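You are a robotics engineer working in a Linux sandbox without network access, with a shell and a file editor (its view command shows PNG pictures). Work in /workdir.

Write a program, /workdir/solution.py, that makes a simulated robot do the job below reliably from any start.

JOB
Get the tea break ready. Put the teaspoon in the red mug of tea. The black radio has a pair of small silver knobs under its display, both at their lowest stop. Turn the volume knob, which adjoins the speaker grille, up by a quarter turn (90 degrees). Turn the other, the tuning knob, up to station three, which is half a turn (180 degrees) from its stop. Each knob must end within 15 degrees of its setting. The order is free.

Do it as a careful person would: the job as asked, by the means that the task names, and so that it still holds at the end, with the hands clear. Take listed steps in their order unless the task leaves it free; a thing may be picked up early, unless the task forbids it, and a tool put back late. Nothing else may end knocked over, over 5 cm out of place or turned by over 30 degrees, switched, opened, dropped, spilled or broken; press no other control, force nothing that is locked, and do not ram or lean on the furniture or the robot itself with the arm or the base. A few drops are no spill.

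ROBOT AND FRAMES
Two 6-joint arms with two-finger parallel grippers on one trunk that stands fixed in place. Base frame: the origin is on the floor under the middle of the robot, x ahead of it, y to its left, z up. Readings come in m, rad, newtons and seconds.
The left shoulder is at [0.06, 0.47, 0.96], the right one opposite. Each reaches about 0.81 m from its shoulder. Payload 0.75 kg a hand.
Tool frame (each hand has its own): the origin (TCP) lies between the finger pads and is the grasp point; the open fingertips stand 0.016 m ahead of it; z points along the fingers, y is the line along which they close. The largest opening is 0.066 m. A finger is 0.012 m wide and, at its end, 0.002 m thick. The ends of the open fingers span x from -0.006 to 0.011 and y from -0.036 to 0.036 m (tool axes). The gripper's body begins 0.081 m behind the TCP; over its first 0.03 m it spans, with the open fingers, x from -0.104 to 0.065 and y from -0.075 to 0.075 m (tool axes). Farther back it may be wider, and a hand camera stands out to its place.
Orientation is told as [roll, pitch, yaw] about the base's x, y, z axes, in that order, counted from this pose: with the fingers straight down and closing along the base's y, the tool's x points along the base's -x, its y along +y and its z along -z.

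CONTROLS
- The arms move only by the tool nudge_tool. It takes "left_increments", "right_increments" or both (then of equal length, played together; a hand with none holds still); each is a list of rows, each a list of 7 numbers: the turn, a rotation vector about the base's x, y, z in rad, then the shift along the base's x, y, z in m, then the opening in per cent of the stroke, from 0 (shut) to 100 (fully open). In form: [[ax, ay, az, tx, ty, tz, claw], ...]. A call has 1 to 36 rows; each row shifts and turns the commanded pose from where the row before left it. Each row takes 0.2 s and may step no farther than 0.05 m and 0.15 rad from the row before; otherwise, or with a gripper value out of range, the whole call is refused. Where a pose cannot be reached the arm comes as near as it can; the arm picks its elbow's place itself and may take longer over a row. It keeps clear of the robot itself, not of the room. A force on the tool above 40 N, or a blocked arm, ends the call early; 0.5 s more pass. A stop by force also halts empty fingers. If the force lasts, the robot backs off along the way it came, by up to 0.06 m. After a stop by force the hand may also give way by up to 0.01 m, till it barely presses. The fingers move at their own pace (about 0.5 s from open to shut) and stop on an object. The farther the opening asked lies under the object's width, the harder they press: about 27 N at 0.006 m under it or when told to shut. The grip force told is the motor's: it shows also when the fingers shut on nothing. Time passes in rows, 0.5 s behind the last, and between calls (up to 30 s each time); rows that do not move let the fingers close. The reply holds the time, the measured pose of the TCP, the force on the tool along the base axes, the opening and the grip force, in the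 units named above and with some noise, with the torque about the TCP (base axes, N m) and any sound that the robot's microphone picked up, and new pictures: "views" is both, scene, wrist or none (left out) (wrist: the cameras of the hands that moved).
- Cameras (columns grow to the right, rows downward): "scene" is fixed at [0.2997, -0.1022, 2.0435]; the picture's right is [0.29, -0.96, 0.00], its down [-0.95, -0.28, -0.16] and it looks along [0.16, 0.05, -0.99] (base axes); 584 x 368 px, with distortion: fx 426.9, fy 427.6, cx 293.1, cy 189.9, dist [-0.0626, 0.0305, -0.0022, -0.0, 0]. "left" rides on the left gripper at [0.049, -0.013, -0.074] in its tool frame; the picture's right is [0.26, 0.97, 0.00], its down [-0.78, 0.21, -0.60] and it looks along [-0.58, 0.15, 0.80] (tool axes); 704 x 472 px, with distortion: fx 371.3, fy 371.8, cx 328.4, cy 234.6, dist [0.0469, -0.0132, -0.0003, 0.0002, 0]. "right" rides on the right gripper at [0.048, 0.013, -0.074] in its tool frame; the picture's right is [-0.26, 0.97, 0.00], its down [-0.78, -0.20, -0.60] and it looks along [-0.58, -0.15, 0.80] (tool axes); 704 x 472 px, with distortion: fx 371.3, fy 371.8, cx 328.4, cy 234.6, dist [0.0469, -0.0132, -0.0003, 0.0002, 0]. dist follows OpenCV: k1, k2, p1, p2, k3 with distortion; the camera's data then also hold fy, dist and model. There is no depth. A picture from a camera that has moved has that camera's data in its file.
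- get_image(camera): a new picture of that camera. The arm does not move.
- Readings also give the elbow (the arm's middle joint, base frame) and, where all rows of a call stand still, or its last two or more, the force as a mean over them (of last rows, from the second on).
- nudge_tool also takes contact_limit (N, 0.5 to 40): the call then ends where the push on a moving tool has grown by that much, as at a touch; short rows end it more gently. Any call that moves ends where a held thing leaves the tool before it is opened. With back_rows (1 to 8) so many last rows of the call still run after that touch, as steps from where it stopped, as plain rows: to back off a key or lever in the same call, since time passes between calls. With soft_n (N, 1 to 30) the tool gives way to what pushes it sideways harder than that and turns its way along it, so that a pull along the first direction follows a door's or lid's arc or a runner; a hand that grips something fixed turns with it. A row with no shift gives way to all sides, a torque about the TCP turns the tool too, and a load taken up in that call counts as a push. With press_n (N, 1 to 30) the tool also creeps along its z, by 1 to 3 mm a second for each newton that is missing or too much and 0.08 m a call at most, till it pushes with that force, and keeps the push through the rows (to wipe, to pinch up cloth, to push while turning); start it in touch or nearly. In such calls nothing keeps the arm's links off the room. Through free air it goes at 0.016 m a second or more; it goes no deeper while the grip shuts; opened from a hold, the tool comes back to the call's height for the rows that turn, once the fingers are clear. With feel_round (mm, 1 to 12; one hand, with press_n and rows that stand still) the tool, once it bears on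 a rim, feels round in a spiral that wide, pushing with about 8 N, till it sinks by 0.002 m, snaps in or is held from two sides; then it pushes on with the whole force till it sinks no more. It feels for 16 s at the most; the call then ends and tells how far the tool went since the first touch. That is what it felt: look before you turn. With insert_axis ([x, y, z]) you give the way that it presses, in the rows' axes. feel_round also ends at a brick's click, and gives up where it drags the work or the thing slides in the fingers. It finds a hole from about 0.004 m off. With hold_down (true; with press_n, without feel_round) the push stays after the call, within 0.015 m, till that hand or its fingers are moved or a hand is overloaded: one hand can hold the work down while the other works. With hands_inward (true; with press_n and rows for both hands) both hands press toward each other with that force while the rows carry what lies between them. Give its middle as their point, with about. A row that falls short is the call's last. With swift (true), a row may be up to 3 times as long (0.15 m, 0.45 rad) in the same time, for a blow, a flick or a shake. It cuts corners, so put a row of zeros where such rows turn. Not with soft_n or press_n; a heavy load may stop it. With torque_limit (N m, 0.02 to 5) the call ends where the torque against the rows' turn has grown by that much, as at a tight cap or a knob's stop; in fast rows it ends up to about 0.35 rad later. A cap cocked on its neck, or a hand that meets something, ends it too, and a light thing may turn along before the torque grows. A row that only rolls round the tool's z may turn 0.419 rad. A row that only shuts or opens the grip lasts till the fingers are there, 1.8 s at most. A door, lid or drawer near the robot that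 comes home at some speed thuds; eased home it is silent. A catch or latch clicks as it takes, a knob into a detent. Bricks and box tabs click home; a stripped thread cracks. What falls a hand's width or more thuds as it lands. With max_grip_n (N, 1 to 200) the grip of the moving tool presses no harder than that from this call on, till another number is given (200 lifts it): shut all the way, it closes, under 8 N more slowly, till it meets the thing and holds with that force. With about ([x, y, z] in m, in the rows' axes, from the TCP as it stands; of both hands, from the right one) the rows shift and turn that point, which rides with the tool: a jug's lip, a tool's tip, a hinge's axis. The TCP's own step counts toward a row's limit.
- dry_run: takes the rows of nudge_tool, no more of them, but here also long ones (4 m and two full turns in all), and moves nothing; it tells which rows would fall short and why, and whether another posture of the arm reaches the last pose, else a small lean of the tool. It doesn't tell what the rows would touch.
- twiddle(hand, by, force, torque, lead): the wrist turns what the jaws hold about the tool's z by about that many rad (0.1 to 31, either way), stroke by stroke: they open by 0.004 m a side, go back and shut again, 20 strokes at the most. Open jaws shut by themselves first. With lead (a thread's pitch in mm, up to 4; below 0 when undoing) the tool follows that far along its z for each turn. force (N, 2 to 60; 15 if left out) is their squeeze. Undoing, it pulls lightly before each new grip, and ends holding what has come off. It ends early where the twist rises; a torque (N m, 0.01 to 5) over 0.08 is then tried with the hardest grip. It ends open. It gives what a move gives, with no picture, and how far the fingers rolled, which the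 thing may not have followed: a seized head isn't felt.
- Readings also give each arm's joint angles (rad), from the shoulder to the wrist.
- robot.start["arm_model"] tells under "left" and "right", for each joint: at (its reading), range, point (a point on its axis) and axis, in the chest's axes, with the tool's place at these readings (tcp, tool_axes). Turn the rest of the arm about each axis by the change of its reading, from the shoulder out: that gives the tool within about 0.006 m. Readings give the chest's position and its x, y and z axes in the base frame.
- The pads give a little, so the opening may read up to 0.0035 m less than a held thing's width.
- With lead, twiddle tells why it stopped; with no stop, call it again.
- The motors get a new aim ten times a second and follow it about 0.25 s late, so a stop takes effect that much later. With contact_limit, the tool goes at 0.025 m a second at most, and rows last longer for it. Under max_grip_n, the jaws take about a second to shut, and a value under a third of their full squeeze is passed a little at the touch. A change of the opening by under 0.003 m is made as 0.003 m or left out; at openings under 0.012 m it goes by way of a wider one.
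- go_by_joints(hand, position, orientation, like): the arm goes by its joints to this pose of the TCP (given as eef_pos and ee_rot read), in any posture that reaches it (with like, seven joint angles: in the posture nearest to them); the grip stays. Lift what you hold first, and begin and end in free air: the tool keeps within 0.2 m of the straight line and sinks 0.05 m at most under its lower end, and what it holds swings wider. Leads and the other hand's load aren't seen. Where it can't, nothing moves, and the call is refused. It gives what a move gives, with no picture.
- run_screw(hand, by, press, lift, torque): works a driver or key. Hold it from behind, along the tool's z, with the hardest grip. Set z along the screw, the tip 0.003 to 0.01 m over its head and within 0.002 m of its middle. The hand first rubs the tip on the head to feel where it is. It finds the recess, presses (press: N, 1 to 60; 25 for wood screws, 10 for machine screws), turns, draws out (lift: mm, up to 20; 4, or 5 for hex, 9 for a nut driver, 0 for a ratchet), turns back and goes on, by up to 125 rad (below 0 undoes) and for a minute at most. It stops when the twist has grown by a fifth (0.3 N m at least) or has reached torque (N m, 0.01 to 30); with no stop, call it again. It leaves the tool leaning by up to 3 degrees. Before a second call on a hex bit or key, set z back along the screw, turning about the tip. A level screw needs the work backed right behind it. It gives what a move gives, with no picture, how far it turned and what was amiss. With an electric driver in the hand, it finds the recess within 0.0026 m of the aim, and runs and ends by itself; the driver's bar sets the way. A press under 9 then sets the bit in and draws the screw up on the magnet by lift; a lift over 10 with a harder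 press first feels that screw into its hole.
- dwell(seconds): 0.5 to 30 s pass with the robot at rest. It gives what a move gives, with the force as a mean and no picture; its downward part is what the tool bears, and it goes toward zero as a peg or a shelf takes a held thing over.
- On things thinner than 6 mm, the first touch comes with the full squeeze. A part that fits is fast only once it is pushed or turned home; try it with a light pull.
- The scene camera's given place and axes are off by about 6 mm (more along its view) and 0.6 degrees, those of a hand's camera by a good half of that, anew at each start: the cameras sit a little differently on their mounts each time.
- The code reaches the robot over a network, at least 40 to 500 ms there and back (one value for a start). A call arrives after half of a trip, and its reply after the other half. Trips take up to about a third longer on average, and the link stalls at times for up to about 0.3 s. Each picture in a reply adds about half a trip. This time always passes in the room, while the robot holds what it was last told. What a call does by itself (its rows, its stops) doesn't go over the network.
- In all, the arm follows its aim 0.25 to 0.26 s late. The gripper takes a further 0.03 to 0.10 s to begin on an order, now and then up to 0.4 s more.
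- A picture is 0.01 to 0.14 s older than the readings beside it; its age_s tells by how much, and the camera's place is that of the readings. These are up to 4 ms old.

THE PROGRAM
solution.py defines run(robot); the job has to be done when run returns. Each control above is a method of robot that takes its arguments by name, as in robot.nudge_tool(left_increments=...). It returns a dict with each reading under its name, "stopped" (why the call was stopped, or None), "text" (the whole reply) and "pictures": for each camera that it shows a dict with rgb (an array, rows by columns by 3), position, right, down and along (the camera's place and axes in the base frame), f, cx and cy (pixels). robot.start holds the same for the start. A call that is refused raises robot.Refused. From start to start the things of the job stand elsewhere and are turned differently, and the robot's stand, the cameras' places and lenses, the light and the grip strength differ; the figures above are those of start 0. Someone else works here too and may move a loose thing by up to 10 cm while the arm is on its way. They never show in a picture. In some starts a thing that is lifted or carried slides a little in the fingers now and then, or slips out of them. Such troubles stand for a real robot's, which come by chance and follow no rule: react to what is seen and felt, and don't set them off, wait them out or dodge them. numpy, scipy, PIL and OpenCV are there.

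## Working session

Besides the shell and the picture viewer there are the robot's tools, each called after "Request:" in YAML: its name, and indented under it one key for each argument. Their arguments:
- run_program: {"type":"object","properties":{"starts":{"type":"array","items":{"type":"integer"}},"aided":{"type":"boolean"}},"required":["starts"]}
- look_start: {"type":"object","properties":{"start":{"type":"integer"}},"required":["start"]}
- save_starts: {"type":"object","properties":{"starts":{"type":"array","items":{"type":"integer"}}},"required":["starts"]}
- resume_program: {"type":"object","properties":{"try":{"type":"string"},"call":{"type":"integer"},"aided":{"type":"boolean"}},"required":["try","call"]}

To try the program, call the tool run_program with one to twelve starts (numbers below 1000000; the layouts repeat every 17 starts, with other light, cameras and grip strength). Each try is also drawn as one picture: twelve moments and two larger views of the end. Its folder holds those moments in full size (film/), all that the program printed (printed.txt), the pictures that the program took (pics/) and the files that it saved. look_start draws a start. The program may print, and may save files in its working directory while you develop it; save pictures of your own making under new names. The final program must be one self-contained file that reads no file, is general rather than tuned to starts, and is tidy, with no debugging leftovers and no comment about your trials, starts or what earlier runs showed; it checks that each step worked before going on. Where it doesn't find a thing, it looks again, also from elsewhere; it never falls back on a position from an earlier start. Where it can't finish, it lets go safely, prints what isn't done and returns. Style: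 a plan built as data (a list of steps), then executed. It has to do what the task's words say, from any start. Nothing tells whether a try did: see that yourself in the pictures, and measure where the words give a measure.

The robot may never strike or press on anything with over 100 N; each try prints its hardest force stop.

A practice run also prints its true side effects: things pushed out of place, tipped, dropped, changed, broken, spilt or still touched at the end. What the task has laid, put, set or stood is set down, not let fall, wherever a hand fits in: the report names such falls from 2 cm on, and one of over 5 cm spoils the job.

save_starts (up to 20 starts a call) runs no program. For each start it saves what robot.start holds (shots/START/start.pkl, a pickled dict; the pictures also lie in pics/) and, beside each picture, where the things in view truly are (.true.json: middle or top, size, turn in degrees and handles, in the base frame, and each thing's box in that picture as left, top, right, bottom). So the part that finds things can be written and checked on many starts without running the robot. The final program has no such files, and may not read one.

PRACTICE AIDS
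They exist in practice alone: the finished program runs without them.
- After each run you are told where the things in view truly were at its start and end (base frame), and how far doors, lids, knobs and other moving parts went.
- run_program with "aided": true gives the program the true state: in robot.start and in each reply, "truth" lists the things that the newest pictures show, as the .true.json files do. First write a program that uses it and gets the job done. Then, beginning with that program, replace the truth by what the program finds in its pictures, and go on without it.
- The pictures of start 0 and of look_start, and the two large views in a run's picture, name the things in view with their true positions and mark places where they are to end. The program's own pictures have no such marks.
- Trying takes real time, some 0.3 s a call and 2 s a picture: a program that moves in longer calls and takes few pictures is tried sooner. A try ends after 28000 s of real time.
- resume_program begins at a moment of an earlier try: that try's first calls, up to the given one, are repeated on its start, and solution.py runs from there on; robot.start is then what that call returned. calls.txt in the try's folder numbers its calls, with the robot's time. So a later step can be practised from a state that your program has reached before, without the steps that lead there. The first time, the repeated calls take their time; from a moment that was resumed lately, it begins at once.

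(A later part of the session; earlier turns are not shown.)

```bash
cd /workdir && cat src/40_radio_eye.py src/50_radio.py src/60_table_eye.py
```

```text
# ---------------------------------------------------------------- seeing the radio

# The radio's frame: its origin lies between the knobs' rims, x points into the radio, z up.
KNOB_PLACES = {"volume": np.array([0.0, 0.0235, 0.0]), "tuning": np.array([0.0, -0.0235, 0.0])}
KNOB_RADIUS = 0.013
KNOB_HEIGHT = COUNTER + 0.056
POINTER_WIDTH = 0.0022
POINTER_HEIGHT = 0.0024             # over the knob's rim
PANEL = 0.014
DISPLAY = (-0.0273, 0.0273, 0.0483, 0.0698)     # from and to in y, then in z
GRILLE = (0.0561, 0.1884, -0.0276, 0.0818)


def panel_outline(box, pieces):
    right, left, low, high = box
    return polyline([[PANEL, y, z] for y, z in ((right, low), (left, low), (left, high), (right, high), (right, low))],
                    pieces)


RADIO_PARTS = {"volume": circle(KNOB_PLACES["volume"], Y, Z, KNOB_RADIUS, 40),
               "tuning": circle(KNOB_PLACES["tuning"], Y, Z, KNOB_RADIUS, 40),
               "grille": panel_outline(GRILLE, 16), "display": panel_outline(DISPLAY, 10)}
WHOLE_FRONT = ("volume", "tuning", "grille")


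def guess_radios(view):
    """Places where the picture looks like the radio's dark front with its bright parts, best first."""
    cell = 0.003
    y, z = np.meshgrid(np.arange(-0.045, 0.115, cell), np.arange(-0.033, 0.09, cell))
    grille = (y > GRILLE[0]) & (z > GRILLE[2]) & (z < GRILLE[3])
    digits = (np.abs(y) < DISPLAY[1] - 0.004) & (z > DISPLAY[2] + 0.004) & (z < DISPLAY[3] - 0.004)
    knobs = np.hypot(np.abs(y) - KNOB_PLACES["volume"][1], z + 0.006) < KNOB_RADIUS
    pattern = cv2.GaussianBlur((grille + digits + 0.7 * knobs).astype(np.float32), (0, 0), 1)
    corner = np.array([PANEL, y[0, 0], z[0, 0]])
    shade = np.log(cv2.GaussianBlur(view.grey, (0, 0), 1.5) + 15)
    found = []
    for distance in 0.11 * 1.08 ** np.arange(22):
        y, z = np.meshgrid(view.camera.pos[1] + np.arange(-0.5, 0.6, cell),
                           KNOB_HEIGHT + np.arange(-0.05 - 0.13 * distance, 0.11 + 0.13 * distance, cell))
        wall = np.stack([np.full(y.shape, view.camera.pos[0] + distance), y, z], axis=-1)
        pixels = view.project(wall)
        _, score, _, (column, row) = cv2.minMaxLoc(likeness(sample(shade, pixels), view.sees(pixels), pattern))
        found.append((score, wall[row, column] - corner))
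    return [spot for score, spot in sorted(found, key=lambda f: -f[0])[:3] if score > 0.45]


def is_close(view, radio):
    """Whether the hand is so close that the knobs mirror it, and may look as dark as the panel."""
    return np.linalg.norm(radio.pos - view.camera.pos) < 0.115


def fit_radio(view, guesses, reach, spread, needed):
    """The radio's pose next to one of the guesses; None unless the needed parts show there.

    reach is how many pixels the guesses may be off, spread how far the pose may be changed.
    """
    red, _, blue = np.moveaxis(view.rgb, 2, 0)
    knob_edge = differing(view.rgb) if is_close(view, guesses[0]) else brighter(view.grey)
    edges = {"volume": knob_edge, "tuning": knob_edge, "grille": brighter(view.grey),
             "display": brighter(100 * (red - blue) / (red + blue + 20))}
    edge = by_parts([edges[part] for part in needed], [len(RADIO_PARTS[part]) for part in needed])
    parts = np.vstack([RADIO_PARTS[part] for part in needed])
    near, shift = search_outline(view, edge, lambda pose: place(pose, parts), guesses, reach, 20)

    def pose_of(change):
        return Pose(near.pos + near.rot @ change[:3], turn(change[3:]) @ near.rot)

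    fit = fit_outline(view, edge, lambda change: place(pose_of(change), parts), np.zeros(6),
                      np.array(spread), 3, (7, 5, 3, 2.5, 2.5), shift)
    owner = np.concatenate([[part] * len(RADIO_PARTS[part]) for part in needed])
    if all(share(fit, owner == part) > (0.4 if is_close(view, near) else 0.6) and fit.matched[owner == part].sum() >= 10
           for part in needed):
        return pose_of(fit.value)
    return None


def find_radio(view):
    """The radio's pose, looked for all over the picture; or None."""
    for spot in guess_radios(view):
        guesses = [Pose(view.camera.pos + scale * (spot - view.camera.pos), turn([roll, 0, yaw]))
                   for scale in (0.95, 1, 1.05) for roll in (-0.07, 0, 0.07) for yaw in (-0.2, 0, 0.2)]
        radio = fit_radio(view, guesses, 12, [0.03] * 3 + [0.1] * 3, WHOLE_FRONT)
        if radio:
            return radio
    return None


def read_pointer(view, radio, knob):
    """How far a knob's pointer stands from straight up, clockwise; None if it doesn't show."""
    angles = np.arange(360)[:, None, None] * DEG
    outward, across = np.cos(angles) * Z - np.sin(angles) * Y, np.sin(angles) * Z + np.cos(angles) * Y
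    line = KNOB_PLACES[knob] - POINTER_HEIGHT * X + np.linspace(0.0055, 0.0105, 9)[:, None] * outward

    def colours(offset):
        return sample(view.rgb, view.project(place(radio, line + offset * across)))

    def sharp_edge(side):
        inner, outer, beyond = (colours(side * (POINTER_WIDTH / 2 + step)) for step in (-3e-4, 3e-4, 9e-4))
        return np.linalg.norm(np.median(inner - 2 * outer + beyond, axis=1), axis=-1)

    if is_close(view, radio):           # in the hand's shade only the pointer's two edges show
        bar = np.sqrt(sharp_edge(-1) * sharp_edge(1))
    else:
        bar = np.median((colours(0) - np.maximum(colours(-0.002), colours(0.002))).mean(axis=-1), axis=1)
    bar = ndimage.gaussian_filter1d(bar * view.sees(view.project(place(radio, line[:, 4]))), 2, mode="wrap")
    best = bar.argmax()
    rival = np.roll(bar, -best)[40:-40].max()
    read_pointer.q = (bar[best], rival)
    return wrap((best - 135) * DEG) + 135 * DEG if bar[best] > max(2.5 * rival, 4) else None


# ---------------------------------------------------------------- working the radio

KNOB_TILT = 28 * DEG                # the hand comes from above, to clear the counter and what is on it
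KNOB_IN_HAND = np.array([0.0025, 0.0, 0.0085])      # the middle of a held knob's rim, in the tool frame
KNOB_TOLERANCE = np.array([0.002, 0.0015, 0.0012])  # of that place
KNOB_OPENING = 0.037
KNOB_SQUEEZE = 12                   # newtons
KNOB_STROKE = 38 * DEG              # the most that one roll of the wrist turns a knob
KNOB_POSTURE = np.array([0.4, 0.6, 1.1, -0.7, 0.6, 0.8])


def facing(tilt, swing=0.0, yaw=0.0):
    """The tool pointing along x and tilted down, its camera underneath; swung round x, then round z."""
    return turn(Z * yaw) @ turn(X * swing) @ turn(Y * (tilt - np.pi / 2)) @ FINGERS_DOWN


class Radio:
    """Finds the radio and sets its knobs, with one hand."""

    def __init__(self, hand):
        self.hand = hand
        self.pose = None
        self.angles = {}

    def at(self, point, rot):
        """A tool pose told in the radio's frame."""
        return Pose(place(self.pose, point), self.pose.rot @ rot)

    def hold(self, knob, swing, back=0.0):
        """The tool's pose for holding a knob, or so far back from there."""
        rot = facing(KNOB_TILT, swing)
        return self.at(KNOB_PLACES[knob] - rot @ (KNOB_IN_HAND + back * Z), rot)

    def best_swing(self, knob):
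        """The side from which the arm comes at a knob with both elbow and wrist well bent."""
        def ease(swing):
            joints = self.hand.arm.solve(self.hold(knob, swing), KNOB_POSTURE)
            return -1 if joints is None else min(joints[2] - 0.35, joints[4], 0.42) - 0.05 * abs(swing - 0.1)
        return max(np.arange(-10, 21, 5) * DEG, key=ease)

    def find(self):
        """Look over the back of the counter till the radio shows, and read its knobs."""
        hand = self.hand
        for yaw, tilt in ((22, 52), (5, 52), (38, 52), (22, 65), (-12, 45), (55, 50), (-30, 50)):
            spot = Pose(np.array([0.44, -0.29, COUNTER + 0.26]), facing(tilt * DEG, 0, yaw * DEG))
            hand.swing_to(hand.arm.solve(spot, KNOB_POSTURE))
            hand.open()
            self.pose = find_radio(hand.look())
            if self.pose is not None and self.read():
                return
        raise Trouble("the radio wasn't found")

    def read(self):
        """Measure the radio's pose and both knobs' angles, from where its whole front is in view."""
        for side, height, yaw in ((-0.02, 0.085, 18), (-0.03, 0.1, 10), (0.0, 0.095, 22)):
            self.hand.opening = STROKE
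            self.hand.go(self.at([-0.125, side, height], facing(42 * DEG, 5 * DEG, yaw * DEG)))
            view = self.hand.look()
            seen = fit_radio(view, [self.pose], 60, [0.03] * 3 + [0.1] * 3, WHOLE_FRONT) or find_radio(view)
            if seen:
                self.pose = seen
                self.angles = {knob: read_pointer(view, seen, knob) for knob in KNOB_PLACES}
                print('read', {k: a and round(a / DEG) for k, a in self.angles.items()}, [t.get('now') for n, t in self.hand.robot.truth().items() if 'radio' in n and 'knob' in n], len(self.hand.robot.log))
                if None not in self.angles.values():
                    return True
        return False

    def track(self, knobs, reach):
        """Correct the radio's pose from close by. Give the picture, or None if it didn't serve."""
        view = self.hand.look()
        seen = fit_radio(view, [self.pose], reach, [reach * 1e-4, 0.01, 0.01, 0.02, 0.001, 0.001], [*knobs, "display"])
        k = knobs[0]
        print('   track', k[0], seen and (within(self.pose, seen.pos) * 1000).round(1), 'in hand', seen and (within(self.hand.pose, place(seen, KNOB_PLACES[k])) * 1000).round(1), end=' ')
        a = seen and read_pointer(view, seen, k)
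        T = self.hand.robot.truth().get('site radio %s knob' % k)
        print('angle', a and round(a / DEG), T and (T['now'], T['centre']))
        self.pose = seen or self.pose
        return seen and view

    def reach_for(self, knob, swing):
        """Bring the open fingers round a knob."""
        hand = self.hand
        for side, height in ((0.003, 0.022), (0.008, 0.032), (-0.004, 0.027)):
            hand.go(self.at([-0.03, side, height], facing(32 * DEG, swing)), 0.015)
            if self.track(list(KNOB_PLACES), 60):
                break
        else:
            raise Trouble("the knobs couldn't be made out from close by")
        hand.opening = KNOB_OPENING
        for back in (0.019, 0.016, 0.016, 0.016):
            hand.go(self.hold(knob, swing, back), 0.012)
            self.track([knob], 36)
            if (np.abs(within(self.hold(knob, swing), hand.pose.pos)[:2]) < 0.003).all():
                break
        hand.go(self.hold(knob, swing, 0.003), 0.006)

    def stroke(self, knob, swing, angle):
        """Turn a knob by about this angle, with one roll of the wrist. Tell whether the fingers held it."""
        hand = self.hand
        roll = angle / np.cos(KNOB_TILT)
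        hold = self.hold(knob, swing)
        hand.roll(-roll / 2 - hand.rolled_from(hold))
        hand.settle(Pose(hold.pos, hold.rot @ turn(Z * -roll / 2)), KNOB_TOLERANCE)
        held = abs(hand.grip(0, KNOB_SQUEEZE) - 2 * KNOB_RADIUS) < 0.005
        print('   grip', round(hand.width * 1000, 1), 'by', round(angle / DEG), 'off', (within(hold, hand.pose.pos) * 1000).round(1), len(hand.robot.log), end=' ')
        if held:
            hand.roll(roll)
        print('rolled', round(hand.width * 1000, 1), (within(hold, hand.pose.pos) * 1000).round(1))
        hand.grip(KNOB_OPENING)
        hand.roll(-hand.rolled_from(hold))
        return held

    def turn_knob(self, knob, setting):
        """Go to a knob, turn it stroke by stroke as near to its setting as shows from there, and come away."""
        hand, swing, angle = self.hand, self.best_swing(knob), self.angles[knob]
        above = ([-0.04, 0.0, 0.075], facing(36 * DEG, swing))
        hand.go(self.at(*above))
        self.reach_for(knob, swing)
        self.track([knob], 24)
        for _ in range(9):
            missing = setting - angle
            if abs(missing) < 4 * DEG:
                break
            step = missing / np.ceil(abs(missing) / KNOB_STROKE)
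            held = self.stroke(knob, swing, step)
            view = self.track([knob], 24)
            seen = view and read_pointer(view, self.pose, knob)
            if seen is not None and abs(seen - angle - step / 2) < abs(step) / 2 + 25 * DEG:
                angle = seen
            elif held:
                angle += step
            else:
                break
        hand.go(self.hold(knob, swing, 0.022), 0.008)
        hand.go(self.at(*above))

    def set_knob(self, knob, setting):
        """Turn a knob till a look from farther off shows it at its setting."""
        for _ in range(4):
            if abs(setting - self.angles[knob]) < 7 * DEG:
                return
            self.turn_knob(knob, setting)
            if not self.read():
                self.find()
        if abs(setting - self.angles[knob]) > 12 * DEG:
            raise Trouble(f"the {knob} knob stands at {self.angles[knob] / DEG:.0f} degrees")


# ---------------------------------------------------------------- seeing the spoon and the mugs

# The spoon's frame: its origin lies on the counter under its middle, x points to the bowl, z up.
SPOON_SIDE = np.array([[-70, 1.5, 2], [-68, 3.7, 2], [-63, 5, 2], [-48, 4.6, 2], [-19, 3.2, 7.5], [10, 1.9, 13],
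                       [21, 2.1, 12], [27, 5.2, 11], [31, 9.8, 10.5], [38, 13.5, 10.5], [47, 14.5, 10.5],
                       [56, 12.8, 10.5], [64, 8.7, 10.5], [68.5, 4.2, 10.5], [70, 1, 10.5]]) / 1000
MUG_RADIUS, MUG_MOUTH, MUG_HEIGHT, MUG_DEPTH = 0.04, 0.0365, 0.095, 0.088
TIN_RADIUS, TIN_HEIGHT = 0.1, 0.09
FRONT_ROW = 0.32                    # from this x on there is surely counter
BACK_ROW = 0.65                     # from this x on stand the appliances
CELL = 0.002                        # of pictures that are laid out on a level plane
WORK_AREA = (np.array([0.45, 0.1, COUNTER]), 0.36)     # its middle, and how far it reaches from there


def spoon_line(x):
    """Points on the spoon's middle line."""
    return np.stack([x, 0 * x, np.interp(x, SPOON_SIDE[:, 0], SPOON_SIDE[:, 2])], axis=-1)


def spoon_outline():
    corners = np.vstack([SPOON_SIDE * [1, -1, 1], SPOON_SIDE[::-1], SPOON_SIDE[:1] * [1, -1, 1]])
    return np.vstack([polyline([a, b], int(np.linalg.norm(b - a) / 0.003) + 1) for a, b in zip(corners, corners[1:])])


def level_grid(centre, span, cell):
    """A square of points round a centre. Its columns count along x, its rows along y."""
    steps = np.arange(-int(span / cell), int(span / cell) + 1) * cell
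    return centre + steps[None, :, None] * X + steps[:, None, None] * Y


class TopView:
    """A picture laid out on a level plane, as if taken from straight above."""

    def __init__(self, view, centre, span):
        self.grid = level_grid(centre, span, CELL)
        pixels = view.project(self.grid)
        self.rgb, self.seen = sample(view.rgb, pixels), view.sees(pixels)
        middle = self.seen & (np.linalg.norm(self.grid - centre, axis=2) < 0.2)
        self.counter = np.median(self.rgb[middle], axis=0) if middle.any() else np.zeros(3)
        self.rgb[~self.seen] = self.counter

    def like_counter(self, rgb):
        off = np.log((rgb + 20) / (self.counter + 20))
        light = off.mean(axis=2)
        return (np.linalg.norm(off - light[..., None], axis=2) < 0.13) & (light > -0.6) & (light < 0.45)

    def small_things(self):
        """From 0 to 1: how much each place stands out from plain counter round it."""
        ground = cv2.medianBlur(np.clip(self.rgb, 0, 255).astype(np.uint8), 27).astype(np.float32)
        off = np.abs(np.log((self.rgb + 20) / (ground + 20))).mean(axis=2)
        return (np.tanh((off / 0.13) ** 2) * self.like_counter(ground) * self.seen).astype(np.float32)


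def spoon_patterns(yaw):
    """Weights that tell how much the handle and the bowl of a spoon stand out from their surroundings."""
    x, y, _ = np.moveaxis(level_grid(np.zeros(3), 0.09, CELL) @ turn(Z * yaw), 2, 0)
    inside = np.abs(y) < np.interp(x, SPOON_SIDE[:, 0], np.maximum(SPOON_SIDE[:, 1], 0.0025), left=-1, right=-1)
    gap = ndimage.distance_transform_edt(~inside) * CELL
    border = (gap > 0.004) & (gap < 0.014)
    beyond = (np.abs(x) > 0.076) & (np.abs(x) < 0.09) & (np.abs(y) < 0.005)
    return [sum(weight * (zone & part) / (zone & part).sum() for zone, weight in ((inside, 1), (border, -0.8), (beyond, -0.4)))
            for part in (x < 0.02, x >= 0.02)]


def guess_spoons(view, centre, span, yaws, lifts=(0.0,)):
    """Poses near a centre where the picture looks like a spoon, each with its score, best first."""
    found = []
    for lift in lifts:
        top = TopView(view, centre + (lift + 0.007) * Z, span + 0.09)
        things = top.small_things()
        near = (np.linalg.norm(top.grid - centre, axis=2) < span) & (top.grid[..., 0] < BACK_ROW)
        for yaw in yaws:
            handle, bowl = (np.maximum(cv2.filter2D(things, -1, pattern), 0) for pattern in spoon_patterns(yaw))
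            scores = np.sqrt(handle * bowl) * near
            best = np.unravel_index(scores.argmax(), scores.shape)
            found.append((scores[best], Pose(top.grid[best] - 0.007 * Z, turn(Z * yaw))))
    return sorted(found, key=lambda f: -f[0])


def sharp_patches(view):
    """1 where the picture is full of sharp detail, as on polished steel; 0 on plain faces and soft shadows."""
    shade = np.log(view.rgb + 20)
    fine, coarse = (np.hypot(cv2.Sobel(image, -1, 1, 0), cv2.Sobel(image, -1, 0, 1)).max(axis=2)
                    for image in (shade, cv2.GaussianBlur(shade, (0, 0), 2)))
    open_view = cv2.erode(view.clear, np.ones((5, 5))) > 0
    labels, _ = ndimage.label((fine - 1.25 * coarse > 1.3 * np.median(fine)) & open_view, np.ones((3, 3)))
    sharp = (labels > 0) & (np.bincount(labels.ravel())[labels] > 12)
    disc = cv2.getStructuringElement(cv2.MORPH_ELLIPSE, (19, 19))
    patches = cv2.erode(cv2.morphologyEx(sharp.astype(np.float32), cv2.MORPH_CLOSE, disc), np.ones((2, 2)))
    return cv2.GaussianBlur(patches, (0, 0), 1.5)


def fit_spoon(view, guess, spread):
    """The spoon's pose next to a guess, from a hand's camera; None if the picture doesn't show it there."""
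    sides, edge = spoon_outline(), brighter(-100 * sharp_patches(view))

    def pose_of(change):
        return Pose(guess.pos + guess.rot @ change[:3], guess.rot @ turn(change[3:]))

    guesses = [pose_of(np.array([0, 0, rise * spread[2], 0, 0, yaw * spread[5]]))
               for rise in (-1, -0.5, 0, 0.5, 1) for yaw in (-1, -0.5, 0, 0.5, 1)]
    guess, shift = search_outline(view, edge, lambda pose: place(pose, sides), guesses, 24, 40)
    fit = fit_outline(view, edge, lambda change: place(pose_of(change), sides), np.zeros(6),
                      np.array(spread), 10, (14, 10, 7, 5), shift, slack=3)
    fit_spoon.q = (share(fit), fit.seen.mean())
    return pose_of(fit.value) if share(fit) > 0.55 and fit.matched.sum() > 20 else None


def find_rounds(view, radius, height):
    """The middles of circular tops of this size and at this height over the counter, each with its score."""
    grid = level_grid(WORK_AREA[0] + height * Z, WORK_AREA[1] + 0.2, CELL)
    pixels = view.project(grid)
    down, right = np.gradient(sample(np.log(view.rgb + 20), pixels), axis=(0, 1))
    seen, total = view.sees(pixels).astype(np.float32), 0
    for cos, sin, _ in map(heading, np.arange(48) * np.pi / 24):
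        across = np.linalg.norm(right * cos + down * sin, axis=2) - 2 * np.linalg.norm(down * cos - right * sin, axis=2)
        across = cv2.dilate(np.tanh(np.maximum(across, 0) / 0.04), np.ones((3, 3)))
        total += ndimage.shift([across * seen, seen], -np.array([0, sin, cos]) * radius / CELL, order=0) / 48
    score = ndimage.gaussian_filter(total[0] / np.maximum(total[1] + 0.03, 0.45), 1)
    peaks = (score == ndimage.maximum_filter(score, int(3 * radius / CELL))) & (score > 0.6)
    return list(zip(score[peaks], grid[peaks]))


def tints(view, points):
    """The colour at these points, without its brightness."""
    shade = np.log(sample(view.rgb, view.project(points)) + 20)
    return shade - shade.mean(axis=-1, keepdims=True)


def handle_heading(view, top, tint):
    """The way that a mug's handle points: where the mug's tint reaches out in a narrow strip."""
    rays = np.array([heading(angle) for angle in np.arange(72) * 5 * DEG])
    like = tints(view, top - 0.018 * Z + rays[:, None] * np.linspace(0.052, 0.074, 6)[:, None]) @ tint
    like = like.mean(axis=1)
    return rays[(like - 0.4 * (np.roll(like, 4) + np.roll(like, -4))).argmax()]


def fit_mug(view, guess, reach):
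    """The pose of the red mug's rim next to a guess of its middle; None if it doesn't show there."""
    red, green, _ = np.moveaxis(view.rgb, 2, 0)
    edge, mouth = brighter(100 * (red - green) / (red + green + 80)), circle(np.zeros(3), X, Y, MUG_MOUTH, 72)
    guesses = [view.camera.pos + scale * (guess - view.camera.pos) for scale in (0.88, 0.94, 1, 1.06, 1.12)]
    near, shift = search_outline(view, edge, lambda top: top + mouth, guesses, reach, 10)

    def pose_of(change):
        return Pose(near + change[:3], turn([*change[3:], 0]))

    fit = fit_outline(view, edge, lambda change: place(pose_of(change), mouth), np.zeros(5),
                      np.array([0.03, 0.03, 0.03, 0.05, 0.05]), 2, shift=shift)
    fit_mug.q = (share(fit), fit.seen.mean())
    return pose_of(fit.value) if share(fit) > 0.6 and fit.matched.mean() > 0.4 else None


class Table:
    """What a picture from above shows on the counter.

    Whatever stands in the way is kept as posts: rows of x, y, radius and the height of the top.
    """

    def __init__(self, view):
        self.view, self.mug = view, None        # the middle of the red mug's rim
        top = TopView(view, WORK_AREA[0], WORK_AREA[1])
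        self.corner = top.grid[0, 0]
        self.bare = top.like_counter(cv2.blur(top.rgb, (3, 3))) & top.seen & (top.grid[..., 0] > FRONT_ROW)
        plain = np.log(top.counter + 20) - np.log(top.counter + 20).mean()
        spots = top.grid[::20, ::20].reshape(-1, 3) + MUG_HEIGHT * Z
        posts = [[x, y, 0.02, z] for x, y, z in spots[~view.sees(view.project(spots))] if x > FRONT_ROW]
        posts += [[x, y, TIN_RADIUS + 0.003, z + 0.012]
                  for score, (x, y, z) in find_rounds(view, TIN_RADIUS, TIN_HEIGHT) if score > 0.72]
        reddest = 0.1
        for score, rim in find_rounds(view, MUG_RADIUS, MUG_HEIGHT):
            ring = circle(rim, X, Y, MUG_RADIUS - 0.001, 36)[:, 0]
            ring = ring[view.sees(view.project(ring))]
            tint = np.median(tints(view, ring), axis=0) - plain
            if score < 0.85 and np.linalg.norm(tint) < 0.1:
                continue
            handle = rim + handle_heading(view, rim, tint) * [[0.052], [0.068]]
            posts += [[*rim[:2], MUG_RADIUS, rim[2]]] + [[x, y, 0.012, z - 0.008] for x, y, z in handle]
            if score > 0.75 and tint[0] - tint[1] > reddest and rim[0] < BACK_ROW:
                reddest, self.mug, self.mug_posts = tint[0] - tint[1], rim, slice(len(posts) - 3, len(posts))
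        self.posts = np.array(posts).reshape(-1, 4)

    def is_bare(self, points):
        column, row, _ = np.moveaxis(np.rint((points - self.corner) / CELL).astype(int), -1, 0)
        return self.bare[np.clip(row, 0, len(self.bare) - 1), np.clip(column, 0, len(self.bare) - 1)]

    def clearance(self, points):
        """How far sets of points stay from the posts and the back row. The red mug is open at its top."""
        gap = (BACK_ROW + 0.02 - points[..., 0]).min(axis=-1)
        low, high = points.reshape(-1, 3).min(axis=0) - 0.06, points.reshape(-1, 3).max(axis=0) + 0.06
        for index, (x, y, radius, top) in enumerate(self.posts):
            if (np.array([x, y, top]) + [radius, radius, 0] < low).any() or (np.array([x, y]) - radius > high[:2]).any():
                continue
            aside, above = np.hypot(points[..., 0] - x, points[..., 1] - y) - radius, points[..., 2] - top
            if self.mug is not None and index == self.mug_posts.start:
                aside = np.maximum(aside, MUG_MOUTH - radius - aside)
            apart = np.hypot(np.maximum(aside, 0), np.maximum(above, 0)) + np.minimum(np.maximum(aside, above), 0)
            gap = np.minimum(gap, apart.min(axis=-1))
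        return gap
```

```bash
cd /workdir && cat src/70_spoon_plan.py src/80_spoon.py; cd dev; cat dbg.py x10.py x5.py sv.py build.py; ls; ls ../runs ../runs/018_start15
```

```text
# ---------------------------------------------------------------- planning the spoon's way

LOOK_OPENING, PINCH_OPENING = 0.04, 0.022
HANDLE_GRIP, NECK_GRIP = -0.028, -0.008     # where the fingers take the spoon: for the mug, and to lay it anew
APPROACH = 0.03                             # how high over the counter the fingers wait
SPOON_BODY = np.vstack([spoon_line(np.linspace(-0.07, 0.07, 11)), SPOON_SIDE[9:13], SPOON_SIDE[9:13] * [1, -1, 1],
                        [[0.047, 0.0, 0.0]]])
Grasp = namedtuple("Grasp", "station rot")  # along the spoon; the tool's orientation in the spoon's frame


def combinations(*values):
    return [column.ravel() for column in np.meshgrid(*values, indexing="ij")]


def turns(axes, *angles):
    """A stack of orientations: turns about these axes, each about the axis as the ones before left it."""
    return Rotation.from_euler(axes, np.column_stack(angles)).as_matrix()


def hand_hull(opening):
    """Points on the outside of a hand, in the tool frame."""
    sections = ((0.016, -0.001, 0.009, 0.002), (0.0, -0.007, 0.012, 0.01), (-0.015, -0.013, 0.015, 0.018),
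                (-0.03, -0.02, 0.019, 0.026), (-0.045, -0.027, 0.027, 0.04), (-0.06, -0.033, 0.029, 0.045))
    fingers = [[x, side * (opening / 2 + y), z] for z, back, front, thick in sections for side in (1, -1)
               for x, y in ((back, 0), (front, 0), (front, thick / 2), (front, thick), ((back + front) / 2, thick / 2))]
    rail = combinations([-0.03, 0, 0.03], np.linspace(-0.075, 0.075, 7), [-0.078, -0.11])
    camera = combinations([0.05, 0.075], [-0.035, 0, 0.035], [-0.064, -0.09, -0.11])
    bracket = combinations([-0.055, -0.08, -0.104], [-0.021, 0.021], [-0.081, -0.125])
    wrist = combinations([-0.04, 0.04], [-0.04, 0.04], [-0.15, -0.2])
    return np.vstack([fingers, *map(np.column_stack, (rail, camera, bracket, wrist))])


def worry(value, ample, least):
    """0 where a margin is ample, 1 where it is the least that will do, and endless below that."""
    return np.where(value < least, np.inf, (np.maximum(ample - value, 0) / (ample - least)) ** 2)


def grasp_pose(spoon, grasp, height=0.0):
    """The tool's pose with its fingertips on the counter beside the handle, or so high over that."""
    rot = spoon.rot @ grasp.rot
    corner = 0.005 * np.abs(rot[..., 2, 0]) + 0.006 * np.abs(rot[..., 2, 1])
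    return Pose(spoon.pos + grasp.station * spoon.rot[..., 0] - rot @ TIP + (corner + height)[..., None] * Z, rot)


def in_hand(grasp):
    """The spoon's pose in the tool frame."""
    tool = grasp_pose(Pose(np.zeros(3), np.eye(3)), grasp)
    return Pose(-tool.pos @ tool.rot, tool.rot.T)


class Planner:
    """Chooses poses and ways that an arm can reach and that keep clear of the things on the counter."""

    def __init__(self, hand, table):
        self.hand, self.arm, self.table = hand, hand.arm, table
        self.offset = np.zeros(3)               # from where the table has a thing to where the hand finds it

    def clearance(self, points):
        return self.table.clearance(points - self.offset)

    def strain(self, tools, hull, ample=0.03):
        """The cost of a stack of tool poses: from the arm's limits, the things near by and the counter."""
        cost = worry(self.arm.room(self.arm.postures(tools)), 0.2, 0.02)
        usable = np.isfinite(cost)
        if usable.any():
            points = place(Pose(tools.pos[usable], tools.rot[usable]), hull)
            cost[usable] += 1.5 * worry(self.clearance(points), ample, 0.3 * ample)
            cost[usable] += worry(points[:, hull[:, 2] < -0.05, 2].min(axis=1) - COUNTER - self.offset[2], 0.03, 0.015)
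        return cost

    def grasp_cost(self, spoon, grasp):
        hull = hand_hull(LOOK_OPENING)
        return sum(self.strain(grasp_pose(spoon, grasp, height), hull) for height in (0, APPROACH)) / 2

    def entries(self, held):
        """The cost, the pose over the mug and the pose in it, for the best way to stand a held spoon there."""
        azimuth, lean = combinations(np.arange(0, 360, 10) * DEG, np.arange(-10, 36, 5) * DEG)
        rot = turns("ZY", azimuth, np.pi / 2 - lean) @ held.rot.T
        tip, slant = place(held, SPOON_SIDE[-1] * [1, 0, 1]), turns("Z", azimuth) @ X * np.tan(lean)[:, None]
        rim = self.table.mug + self.offset
        over = Pose(rim + 0.025 * Z - 0.005 * slant - rot @ tip, rot)
        inside = Pose(rim - (MUG_DEPTH - 0.004) * Z + 0.04 * slant - rot @ tip, rot)
        hull = hand_hull(0.018)
        cost = self.strain(over, hull) + self.strain(inside, hull, 0.025) + 0.3 * ((lean - 20 * DEG) / (25 * DEG)) ** 2
        best = cost.argmin()
        return cost[best], Pose(over.pos[best], rot[best]), Pose(inside.pos[best], rot[best])

    def options(self, spoon, station, tilts, rolls):
        """Grasps that tilt toward the bowl, roll to the side and have the camera either way, with their costs."""
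        tilt, roll, spin = combinations(np.array(tilts) * DEG, np.array(rolls) * DEG, [0, np.pi])
        grasps = Grasp(station, turns("XYZ", roll, -tilt, spin) @ FINGERS_DOWN)
        cost = self.grasp_cost(spoon, grasps) + 0.4 * (roll / (20 * DEG)) ** 2 + 0.15 * (tilt / (30 * DEG)) ** 2
        return [(cost[i], Grasp(station, grasps.rot[i])) for i in cost.argsort() if np.isfinite(cost[i])]

    def straight_in(self, spoon):
        """The cost and the grasp for the best way from where the spoon lies into the mug."""
        best = (np.inf, None)
        for cost, grasp in self.options(spoon, HANDLE_GRIP, range(-5, 36, 5), range(-20, 21, 5))[:40]:
            if cost < best[0]:
                best = min(best, (cost + self.entries(in_hand(grasp))[0], grasp), key=lambda option: option[0])
        return best

    def laid_anew(self, spoon):
        """The cost, the grasp and a new pose on the counter, for the best way to lay the spoon more handily."""
        x, y, yaw = combinations(np.arange(FRONT_ROW, BACK_ROW, 0.02), np.arange(-0.26, 0.27, 0.02),
                                 np.arange(0, 360, 15) * DEG)
        spots = Pose(np.column_stack([x, y, 0 * x + COUNTER]) + self.offset, turns("Z", yaw))
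        patch = np.column_stack(combinations(np.linspace(-0.085, 0.085, 18), np.linspace(-0.028, 0.028, 7), [0.0]))
        points = place(spots, patch)
        vacated = (np.abs(within(spoon, points)[..., :2]) < [0.08, 0.025]).all(axis=-1)
        free = (self.table.is_bare(points - self.offset) | vacated & (points[..., 0] > FRONT_ROW)).mean(axis=1) > 0.98
        if not free.any():
            return np.inf, None, None
        spots = Pose(spots.pos[free], spots.rot[free])
        onward = np.full(free.sum(), np.inf)
        for tilt, spin in zip(*combinations(np.array([15, 30]) * DEG, [0, np.pi])):
            grasp = Grasp(HANDLE_GRIP, turn(-Y * tilt) @ turn(Z * spin) @ FINGERS_DOWN)
            onward = np.minimum(onward, self.grasp_cost(spots, grasp) + self.entries(in_hand(grasp))[0])
        onward += worry(self.clearance(place(spots, SPOON_BODY)), 0.05, 0.02)
        onward += np.linalg.norm(spots.pos - spoon.pos, axis=1)
        handy = onward.argsort()[:400]
        spots, onward, best = Pose(spots.pos[handy], spots.rot[handy]), onward[handy], (np.inf, None, None)
        for cost, grasp in self.options(spoon, NECK_GRIP, range(-40, 41, 8), range(-24, 25, 8))[:25]:
            total = cost + self.grasp_cost(spots, grasp) + onward
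            if total.min() < best[0]:
                best = (total.min(), grasp, Pose(spots.pos[total.argmin()], spots.rot[total.argmin()]))
        return best

    def viewpoint(self, view, points, near, distance, hull):
        """A pose, like the one that is near, from which the hand's camera sees these points.

        view is a picture taken at the hand's present pose: it tells what the fingers hide.
        """
        count, chance, tool = 3000, np.random.default_rng(0), self.hand.pose
        changes = chance.normal(size=(count, 3)) * chance.uniform(0, 0.4, (count, 1))
        ranges = chance.uniform(1, 1.5, (count, 1))
        rot = Rotation.from_rotvec(changes).as_matrix() @ near.rot
        spots = within(tool, view.camera.pos + distance * ranges * view.rays(chance.uniform([180, 30], [500, 400], (count, 2))))
        tools = Pose(points.mean(axis=0) - np.einsum("nij,nj->ni", rot, spots), rot)
        hidden = 1 - view.sees(view.project(place(tool, within(tools, points).reshape(-1, 3)))).reshape(count, -1).mean(axis=1)
        cost = self.strain(tools, hull, 0.045) + worry(place(tools, hull)[..., 2].min(axis=1) - COUNTER, 0.055, 0.04)
        cost += 8 * hidden + 2 * (changes ** 2).sum(axis=1) + 3 * np.linalg.norm(tools.pos - near.pos, axis=1)
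        if not np.isfinite(cost.min()):
            raise Trouble(f"the {self.hand.side} hand has no room to look")
        return Pose(tools.pos[cost.argmin()], rot[cost.argmin()])

    def route(self, goal, hull):
        """Postures that lead to a pose. Where the direct way is tight, the shoulder lifts the hand on the way."""
        start, end = self.hand.joints, self.arm.solve(goal)
        if end is None or self.arm.room(end) < -0.1:
            raise Trouble(f"the {self.hand.side} arm can't reach a pose that it needs")

        def shortfall(corners):
            postures = np.vstack([np.linspace(a, b, int(np.abs(b - a).max() / 0.06) + 2) for a, b in zip(corners, corners[1:])])
            points = place(Pose(*map(np.array, zip(*map(self.arm.pose, postures)))), hull)
            gaps = np.minimum(self.clearance(points), points[..., 2].min(axis=1) - COUNTER - self.offset[2])
            due = [gaps[i] + 0.25 * np.linalg.norm(points - points[i], axis=2).max(axis=1) for i in (0, -1)]
            return np.maximum(np.minimum(np.minimum(*due), 0.04) - gaps, 0).max()

        lifts = sorted(zip(*combinations(*[[0, 0.08, 0.18, 0.3, 0.45]] * 2)), key=sum)
        shoulder, best = np.arange(6) == 1, (np.inf, None)
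        for first, last in lifts:
            corners = [start, start - first * shoulder, end - last * shoulder, end]
            best = min(best, (shortfall(corners) + 0.005 * (first + last), corners), key=lambda option: option[0])
            if best[0] < 0.005 * (first + last) + 0.002:
                break
        self.q = best[0], (best[1][0] - best[1][1])[1], (best[1][3] - best[1][2])[1]
        return [b for a, b in zip(best[1], best[1][1:]) if np.any(a != b)]


# ---------------------------------------------------------------- handling the spoon

def yaw_of(pose):
    return np.arctan2(pose.rot[1, 0], pose.rot[0, 0])


class Teaspoon:
    """Takes the teaspoon from the counter and stands it in the red mug."""

    def __init__(self, robot, hands):
        self.robot, self.hands = robot, hands
        self.table = self.planner = self.hand = None
        self.pose = None                        # on the counter
        self.held = None                        # its pose in the tool frame, while it is in the fingers
        self.mistaken = []                      # places that turned out not to be the spoon

    def survey(self):
        """With both hands out of the way, find the spoon, the mug and what stands near them."""
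        for hand in self.hands:
            hand.withdraw()
        view = View(self.robot.get_image(camera="scene")["pictures"]["scene"])
        self.table = Table(view)
        guesses = [pose for score, pose in guess_spoons(view, *WORK_AREA, np.arange(0, 360, 6) * DEG)
                   if score > 0.4 and self.table.clearance(place(pose, SPOON_BODY)) > -0.005
                   and all(np.linalg.norm(pose.pos - spot) > 0.03 for spot in self.mistaken)]
        if self.table.mug is None or not guesses:
            raise Trouble("the spoon or the red mug wasn't found")
        self.pose = guesses[0]
        print('survey', self.pose.pos, round(yaw_of(self.pose) / DEG), self.table.mug, len(self.table.posts))

    def plan(self):
        """The steps that take the spoon into the mug, or else to where it lies better for that."""
        options = []
        for hand in self.hands:
            planner = self.planner if hand is self.hand else Planner(hand, self.table)
            cost, grasp = planner.straight_in(self.pose)
            options.append((cost, planner, [(self.pick_up, grasp), (self.stand_in_mug,)]))
            if cost > 0.8:
                cost, grasp, spot = planner.laid_anew(self.pose)
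                options.append((cost + 0.6 + self.relaid, planner, [(self.pick_up, grasp), (self.lay_down, grasp, spot)]))
        cost, self.planner, steps = min(options, key=lambda option: option[0])
        if not np.isfinite(cost):
            raise Trouble("no hand can get at the spoon")
        self.hand = self.planner.hand
        print('plan', self.hand.side, [round(o[0], 2) for o in options], steps[1][0].__name__,
              (Rotation.from_matrix(steps[0][1].rot @ FINGERS_DOWN).as_euler('XYZ') / DEG).round())
        return steps

    def hull(self):
        spoon = [] if self.held is None else [place(self.held, SPOON_BODY)]
        return np.vstack([hand_hull(self.hand.width), *spoon])

    def travel(self, goal):
        if not self.hand.follow(self.planner.route(goal, self.hull())):
            raise Trouble(f"the {self.hand.side} arm was stopped on its way")
        print('   travel', np.round(self.planner.q, 3), 'off', ((self.hand.pose.pos - goal.pos) * 1000).round(), len(self.robot.log))

    def look_at(self, points, near, distance):
        self.travel(self.planner.viewpoint(self.hand.look(), points, near, distance, self.hull()))
        return self.hand.look()

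    def make_out(self, grasp):
        """Measure the spoon's pose with the hand's camera."""
        self.hand.grip(LOOK_OPENING)
        frame = np.column_stack(combinations(np.linspace(-0.085, 0.085, 7), [-0.015, 0.015], [0.007]))
        for distance in (0.15, 0.2):
            view = self.look_at(place(self.pose, frame), grasp_pose(self.pose, grasp, 0.07), distance)
            yaws = yaw_of(self.pose) + np.arange(-20, 21, 5) * DEG
            _, guess = guess_spoons(view, self.pose.pos, 0.05, yaws, np.arange(-0.03, 0.031, 0.015))[0]
            seen = fit_spoon(view, guess, [0.01, 0.01, 0.015, 0.005, 0.005, 0.07])
            print('   seen', seen and (within(self.pose, seen.pos) * 1000).round(), np.round(fit_spoon.q, 2), len(self.robot.log))
            if seen:
                self.planner.offset += seen.pos - self.pose.pos
                self.pose = Pose(seen.pos, turn(Z * yaw_of(seen)))
                return
        self.mistaken.append(self.pose.pos)
        raise Trouble("the spoon isn't where it seemed to be")

    def pick_up(self, grasp):
        """Steer the fingers down beside the handle, feel for the counter, and pinch."""
        hand = self.hand
        self.make_out(grasp)
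        self.travel(grasp_pose(self.pose, grasp, APPROACH))
        for height in (0.02, 0.01):
            seen = fit_spoon(hand.look(), self.pose, [0.005, 0.005, 0.002, 0.002, 0.002, 0.03])
            print('   near', seen and (within(self.pose, seen.pos) * 1000).round(), np.round(fit_spoon.q, 2), len(self.robot.log))
            if seen is None and height == 0.02:
                raise Trouble("the spoon has gone from under the hand")
            self.pose = Pose(seen.pos, turn(Z * yaw_of(seen))) if seen else self.pose
            hand.opening = PINCH_OPENING if height == 0.01 else LOOK_OPENING
            hand.go(grasp_pose(self.pose, grasp, height), 0.008)
        spot = grasp_pose(self.pose, grasp).pos
        if not hand.touch_down(spot, 0.026):
            raise Trouble("the fingers didn't find the counter")
        print('   touch', ((hand.pose.pos - spot) @ self.pose.rot * 1000).round(1))
        if abs(hand.pose.rot[2, 1]) > np.sin(8 * DEG):
            hand.squeeze(0.013)
            hand.touch_down(hand.pose.pos, 0.006)
        width = hand.squeeze(0)
        print('   width', width)
        if not 0.0015 < width < 0.013:
            raise Trouble("the fingers missed the spoon")
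        self.held = in_hand(Grasp(within(self.pose, place(hand.pose, TIP))[0], grasp.rot))
        hand.go(grasp_pose(self.pose, grasp, APPROACH), 0.01)
        self.check_hold(width)

    def check_hold(self, width=0.0):
        print('   hold', self.hand.width, len(self.robot.log))
        if self.hand.width < 0.0015:
            raise Trouble("the spoon slipped out of the fingers")

    def lay_down(self, grasp, spot):
        """Lay the spoon on the counter at this pose."""
        hand = self.hand
        spot = shifted(spot, (self.pose.pos[2] - spot.pos[2]) * Z)
        self.travel(grasp_pose(spot, grasp, APPROACH))
        self.check_hold()
        hand.go(grasp_pose(spot, grasp, 0.015), 0.008)
        hand.touch_down(grasp_pose(spot, grasp).pos, 0.04)
        hand.squeeze(PINCH_OPENING)
        self.pose = Pose(place(hand.pose, self.held.pos), spot.rot)
        self.held = None
        self.relaid += 1
        hand.go(grasp_pose(self.pose, grasp, APPROACH), 0.01)

    def stand_in_mug(self):
        """Lower the spoon bowl first to the bottom of the mug, and let it lean on the rim."""
        hand, planner = self.hand, self.planner
        rim = self.table.mug + planner.offset
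        view = self.look_at(circle(rim, X, Y, 0.05, 16)[:, 0], planner.entries(self.held)[1], 0.16)
        seen = fit_mug(view, rim, 70)
        print('   mug', seen and ((seen.pos - rim) * 1000).round(), seen and (seen.rot[:, 2] / DEG).round(1)[:2], np.round(fit_mug.q, 2), len(self.robot.log))
        if seen is None:
            raise Trouble("the mug isn't where it was")
        planner.offset = seen.pos - self.table.mug
        cost, over, inside = planner.entries(self.held)
        if not np.isfinite(cost):
            raise Trouble("the hand has no room at the mug")
        self.travel(over)
        hand.settle(over, 0.004)
        self.check_hold()
        dbg_views(self)
        hand.go(inside, 0.01)
        print('   in', round(cost, 2), ((hand.pose.pos - inside.pos) * 1000).round(), hand.force)
        dbg_views(self)
        hand.squeeze(0.018)
        self.held = None
        dbg_views(self)
        hand.go(shifted(inside, 0.02 * Z - 0.06 * inside.rot[:, 2]), 0.012)
        self.done = True

    def put_in_mug(self):
        self.done, self.relaid = False, 0
        self.survey()
        while not self.done:
            for action, *arguments in self.plan():
                action(*arguments)


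# ---- development only
import pickle as _pickle, traceback as _tb
np.set_printoptions(precision=3, suppress=True, linewidth=200)
import builtins as _b
_out = []
def print(*a, **k):
    import io
    f = io.StringIO(); _b.print(*a, file=f, **k); _out.append(f.getvalue())
class Logged:
    def __init__(s, robot):
        s._r = robot; s.start = robot.start; s.Refused = robot.Refused; s.log = [('start', {}, dict(robot.start))]; s.last = robot.start
    def __getattr__(s, name):
        f = getattr(s._r, name)
        def call(**kw):
            r = f(**kw); s.log.append((name, kw, dict(r))); s.last = r
            if r.get('stopped') or 'out of reach' in r['text']: print('  [call %d]' % (len(s.log) - 1), r.get('stopped'), [l[:150] for l in r['text'].split('\n') if 'out of reach' in l])
            snd = [l for l in r['text'].split('\n') if 'sound' in l or 'heard' in l]
            if snd: print('  [call %d]' % (len(s.log) - 1), snd)
            return r
        return call
    def truth(s, r=None): return {t['name']: t for t in (r or s.last).get('truth', [])}
def logged(fn):
    def run(robot):
        r = Logged(robot)
        try: fn(r)
        except Exception: print(_tb.format_exc()[-1200:]); _b.print(_tb.format_exc()[-300:])
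        finally: _pickle.dump(r.log, open('log.pkl', 'wb')); open('dbg.txt', 'w').write(''.join(_out)); _b.print('calls', len(r.log))
    return run
def knobR(t,phi):
    t=np.radians(t);z=np.array([np.cos(t),0,-np.sin(t)]);y=np.array([0,1,0.]);x=np.cross(y,z)
    return turn([np.radians(phi),0,0])@np.c_[x,y,z]
def graspR(sdir,a):
    s=heading(sdir*DEG);a=a*DEG
    z=-np.cos(a)*Z+np.sin(a)*s; y=np.cross(Z,s)
    return np.c_[np.cross(y,z),y,z]
def jgo(h,pos,rot):
    q=h.arm.solve(Pose(np.array(pos,float),rot),h.joints)
    if h.arm.room(q)<0: print('unreachable',pos,q); return False
    return h.follow([q])
def dbg_views(S):
    S.hand.look();r=S.robot.get_image(camera='scene');T=S.robot.truth(S.robot.log[-2][2]);T.update(S.robot.truth(r))
    print('   truth',{k:T.get('teaspoon',{}).get(k) for k in ('centre','yaw','tilt','foot_top_z')},T.get('red mug',{}).get('centre'))
@logged
def run(robot):
    H=[Hand(robot,s) for s in ('left','right')]
    for h in H:h.look(robot.start)
    S=Teaspoon(robot,H);S.put_in_mug()
    rim=S.table.mug+S.planner.offset
    S.hand.grip(STROKE);S.look_at(circle(rim,X,Y,.06,16)[:,0],S.hand.pose,.18)
    S.hand.withdraw();robot.get_image(camera='scene')
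@logged
def run(robot):
    H=Hand(robot,'right');H.look(robot.start)
    R=Radio(H);R.find();print('found',R.pose.pos,len(robot.log))
    R.set_knob('volume',90*DEG);print(len(robot.log))
    R.set_knob('tuning',180*DEG);print(len(robot.log))
from rep import *
import sys,glob
f=glob.glob(f'../runs/{sys.argv[1]}*/log.pkl')[0];side=sys.argv[2];a,b=int(sys.argv[3]),int(sys.argv[4]);cols=int(sys.argv[5]) if len(sys.argv)>5 else 3
V=[v for v in views(f,side) if a<=v.i<=b]
sheet([draw(v,cover=False) for v in V],cols,2/cols)
import glob,sys
src=''.join(open(f).read() for f in sorted(glob.glob('/workdir/src/*.py')))
open('/workdir/dev/sol.py','w').write(src)
if len(sys.argv)>1:
    extra='' if sys.argv[1]=='final' else ''.join(open('/workdir/dev/'+f).read() for f in sys.argv[1:])
    open('/workdir/solution.py','w').write(src+extra)
build.py
dbg.py
e1.py
e10.py
e11.py
e12.py
e13.py
e14.py
e15.py
e16.py
e17.py
e18.py
e2.py
e3.py
e4.py
e5.py
e6.py
e7.py
e8.py
e9.py
exp_base.py
lag.py
lib.py
mont.py
rep.py
sol.py
sv.py
t_cal.py
t_mugs.py
t_plan.py
t_radio.py
t_scene.py
t_spoon.py
x1.py
x10.py
x2.py
x3.py
x4.py
x5.py
x6.py
x7.py
x8.py
x9.py
../runs:
002_start0
003_start0
004_start0
005_start0
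006_start0
006_start6
009_start0
009_start14
009_start6
010_start0
011_start0
012_start0
013_start0
014_start0
015_start0
016_start1
016_start2
016_start3
017_start12
018_start15

../runs/018_start15:
calls.txt
dbg.txt
film
film.png
log.pkl
pics
printed.txt
solution.py
```

```bash
cd /workdir/dev && cat rep.py && python3 sv.py 018 left 20 45 3 && cat ../runs/018_start15/printed.txt | head -20
```

```text
import sol,pickle,numpy as np,cv2
np.set_printoptions(precision=1,suppress=True,linewidth=200)
def views(f,side):
    L=pickle.load(open(f,'rb'))
    class R: start=L[0][2]
    h=sol.Hand(R,side);out=[]
    for i,(n,kw,r) in enumerate(L):
        if side+'_eef_pos' in r:h.read(r)
        if side in r.get('pictures',{}):
            v=h.look(r);v.i=i;v.pose=h.pose;v.joints=h.joints;v.width=h.width;v.truth={t['name']:t for t in r.get('truth',[])};out.append(v)
    return out
def draw(v,segs=(),pts=(),cover=True,gamma=.7):
    im=(255*(v.rgb[...,::-1]/255)**gamma).astype(np.uint8).copy()
    if cover:
        c,_=cv2.findContours((v.clear<.5).astype(np.uint8),cv2.RETR_LIST,cv2.CHAIN_APPROX_SIMPLE);cv2.drawContours(im,c,-1,(255,128,0),1)
    for S in segs:
        for u in v.project(S).mean(1):
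            if abs(u).max()<3000:cv2.circle(im,tuple((u*16).astype(int)),12,(0,255,0),-1,cv2.LINE_AA,4)
    for u in pts:cv2.circle(im,tuple(np.array(u).astype(int)),4,(0,0,255),1)
    cv2.putText(im,str(getattr(v,'i','')),(3,18),0,.7,(0,255,255),2)
    return im
def sheet(ims,cols,sc=1,out='/workdir/v/a.png'):
    ims=[cv2.resize(i,None,fx=sc,fy=sc,interpolation=cv2.INTER_AREA if sc<1 else cv2.INTER_CUBIC) for i in ims]
    while len(ims)%cols:ims.append(np.zeros_like(ims[0]))
    cv2.imwrite(out,np.vstack([np.hstack(ims[i:i+cols]) for i in range(0,len(ims),cols)]))
calls 42
```

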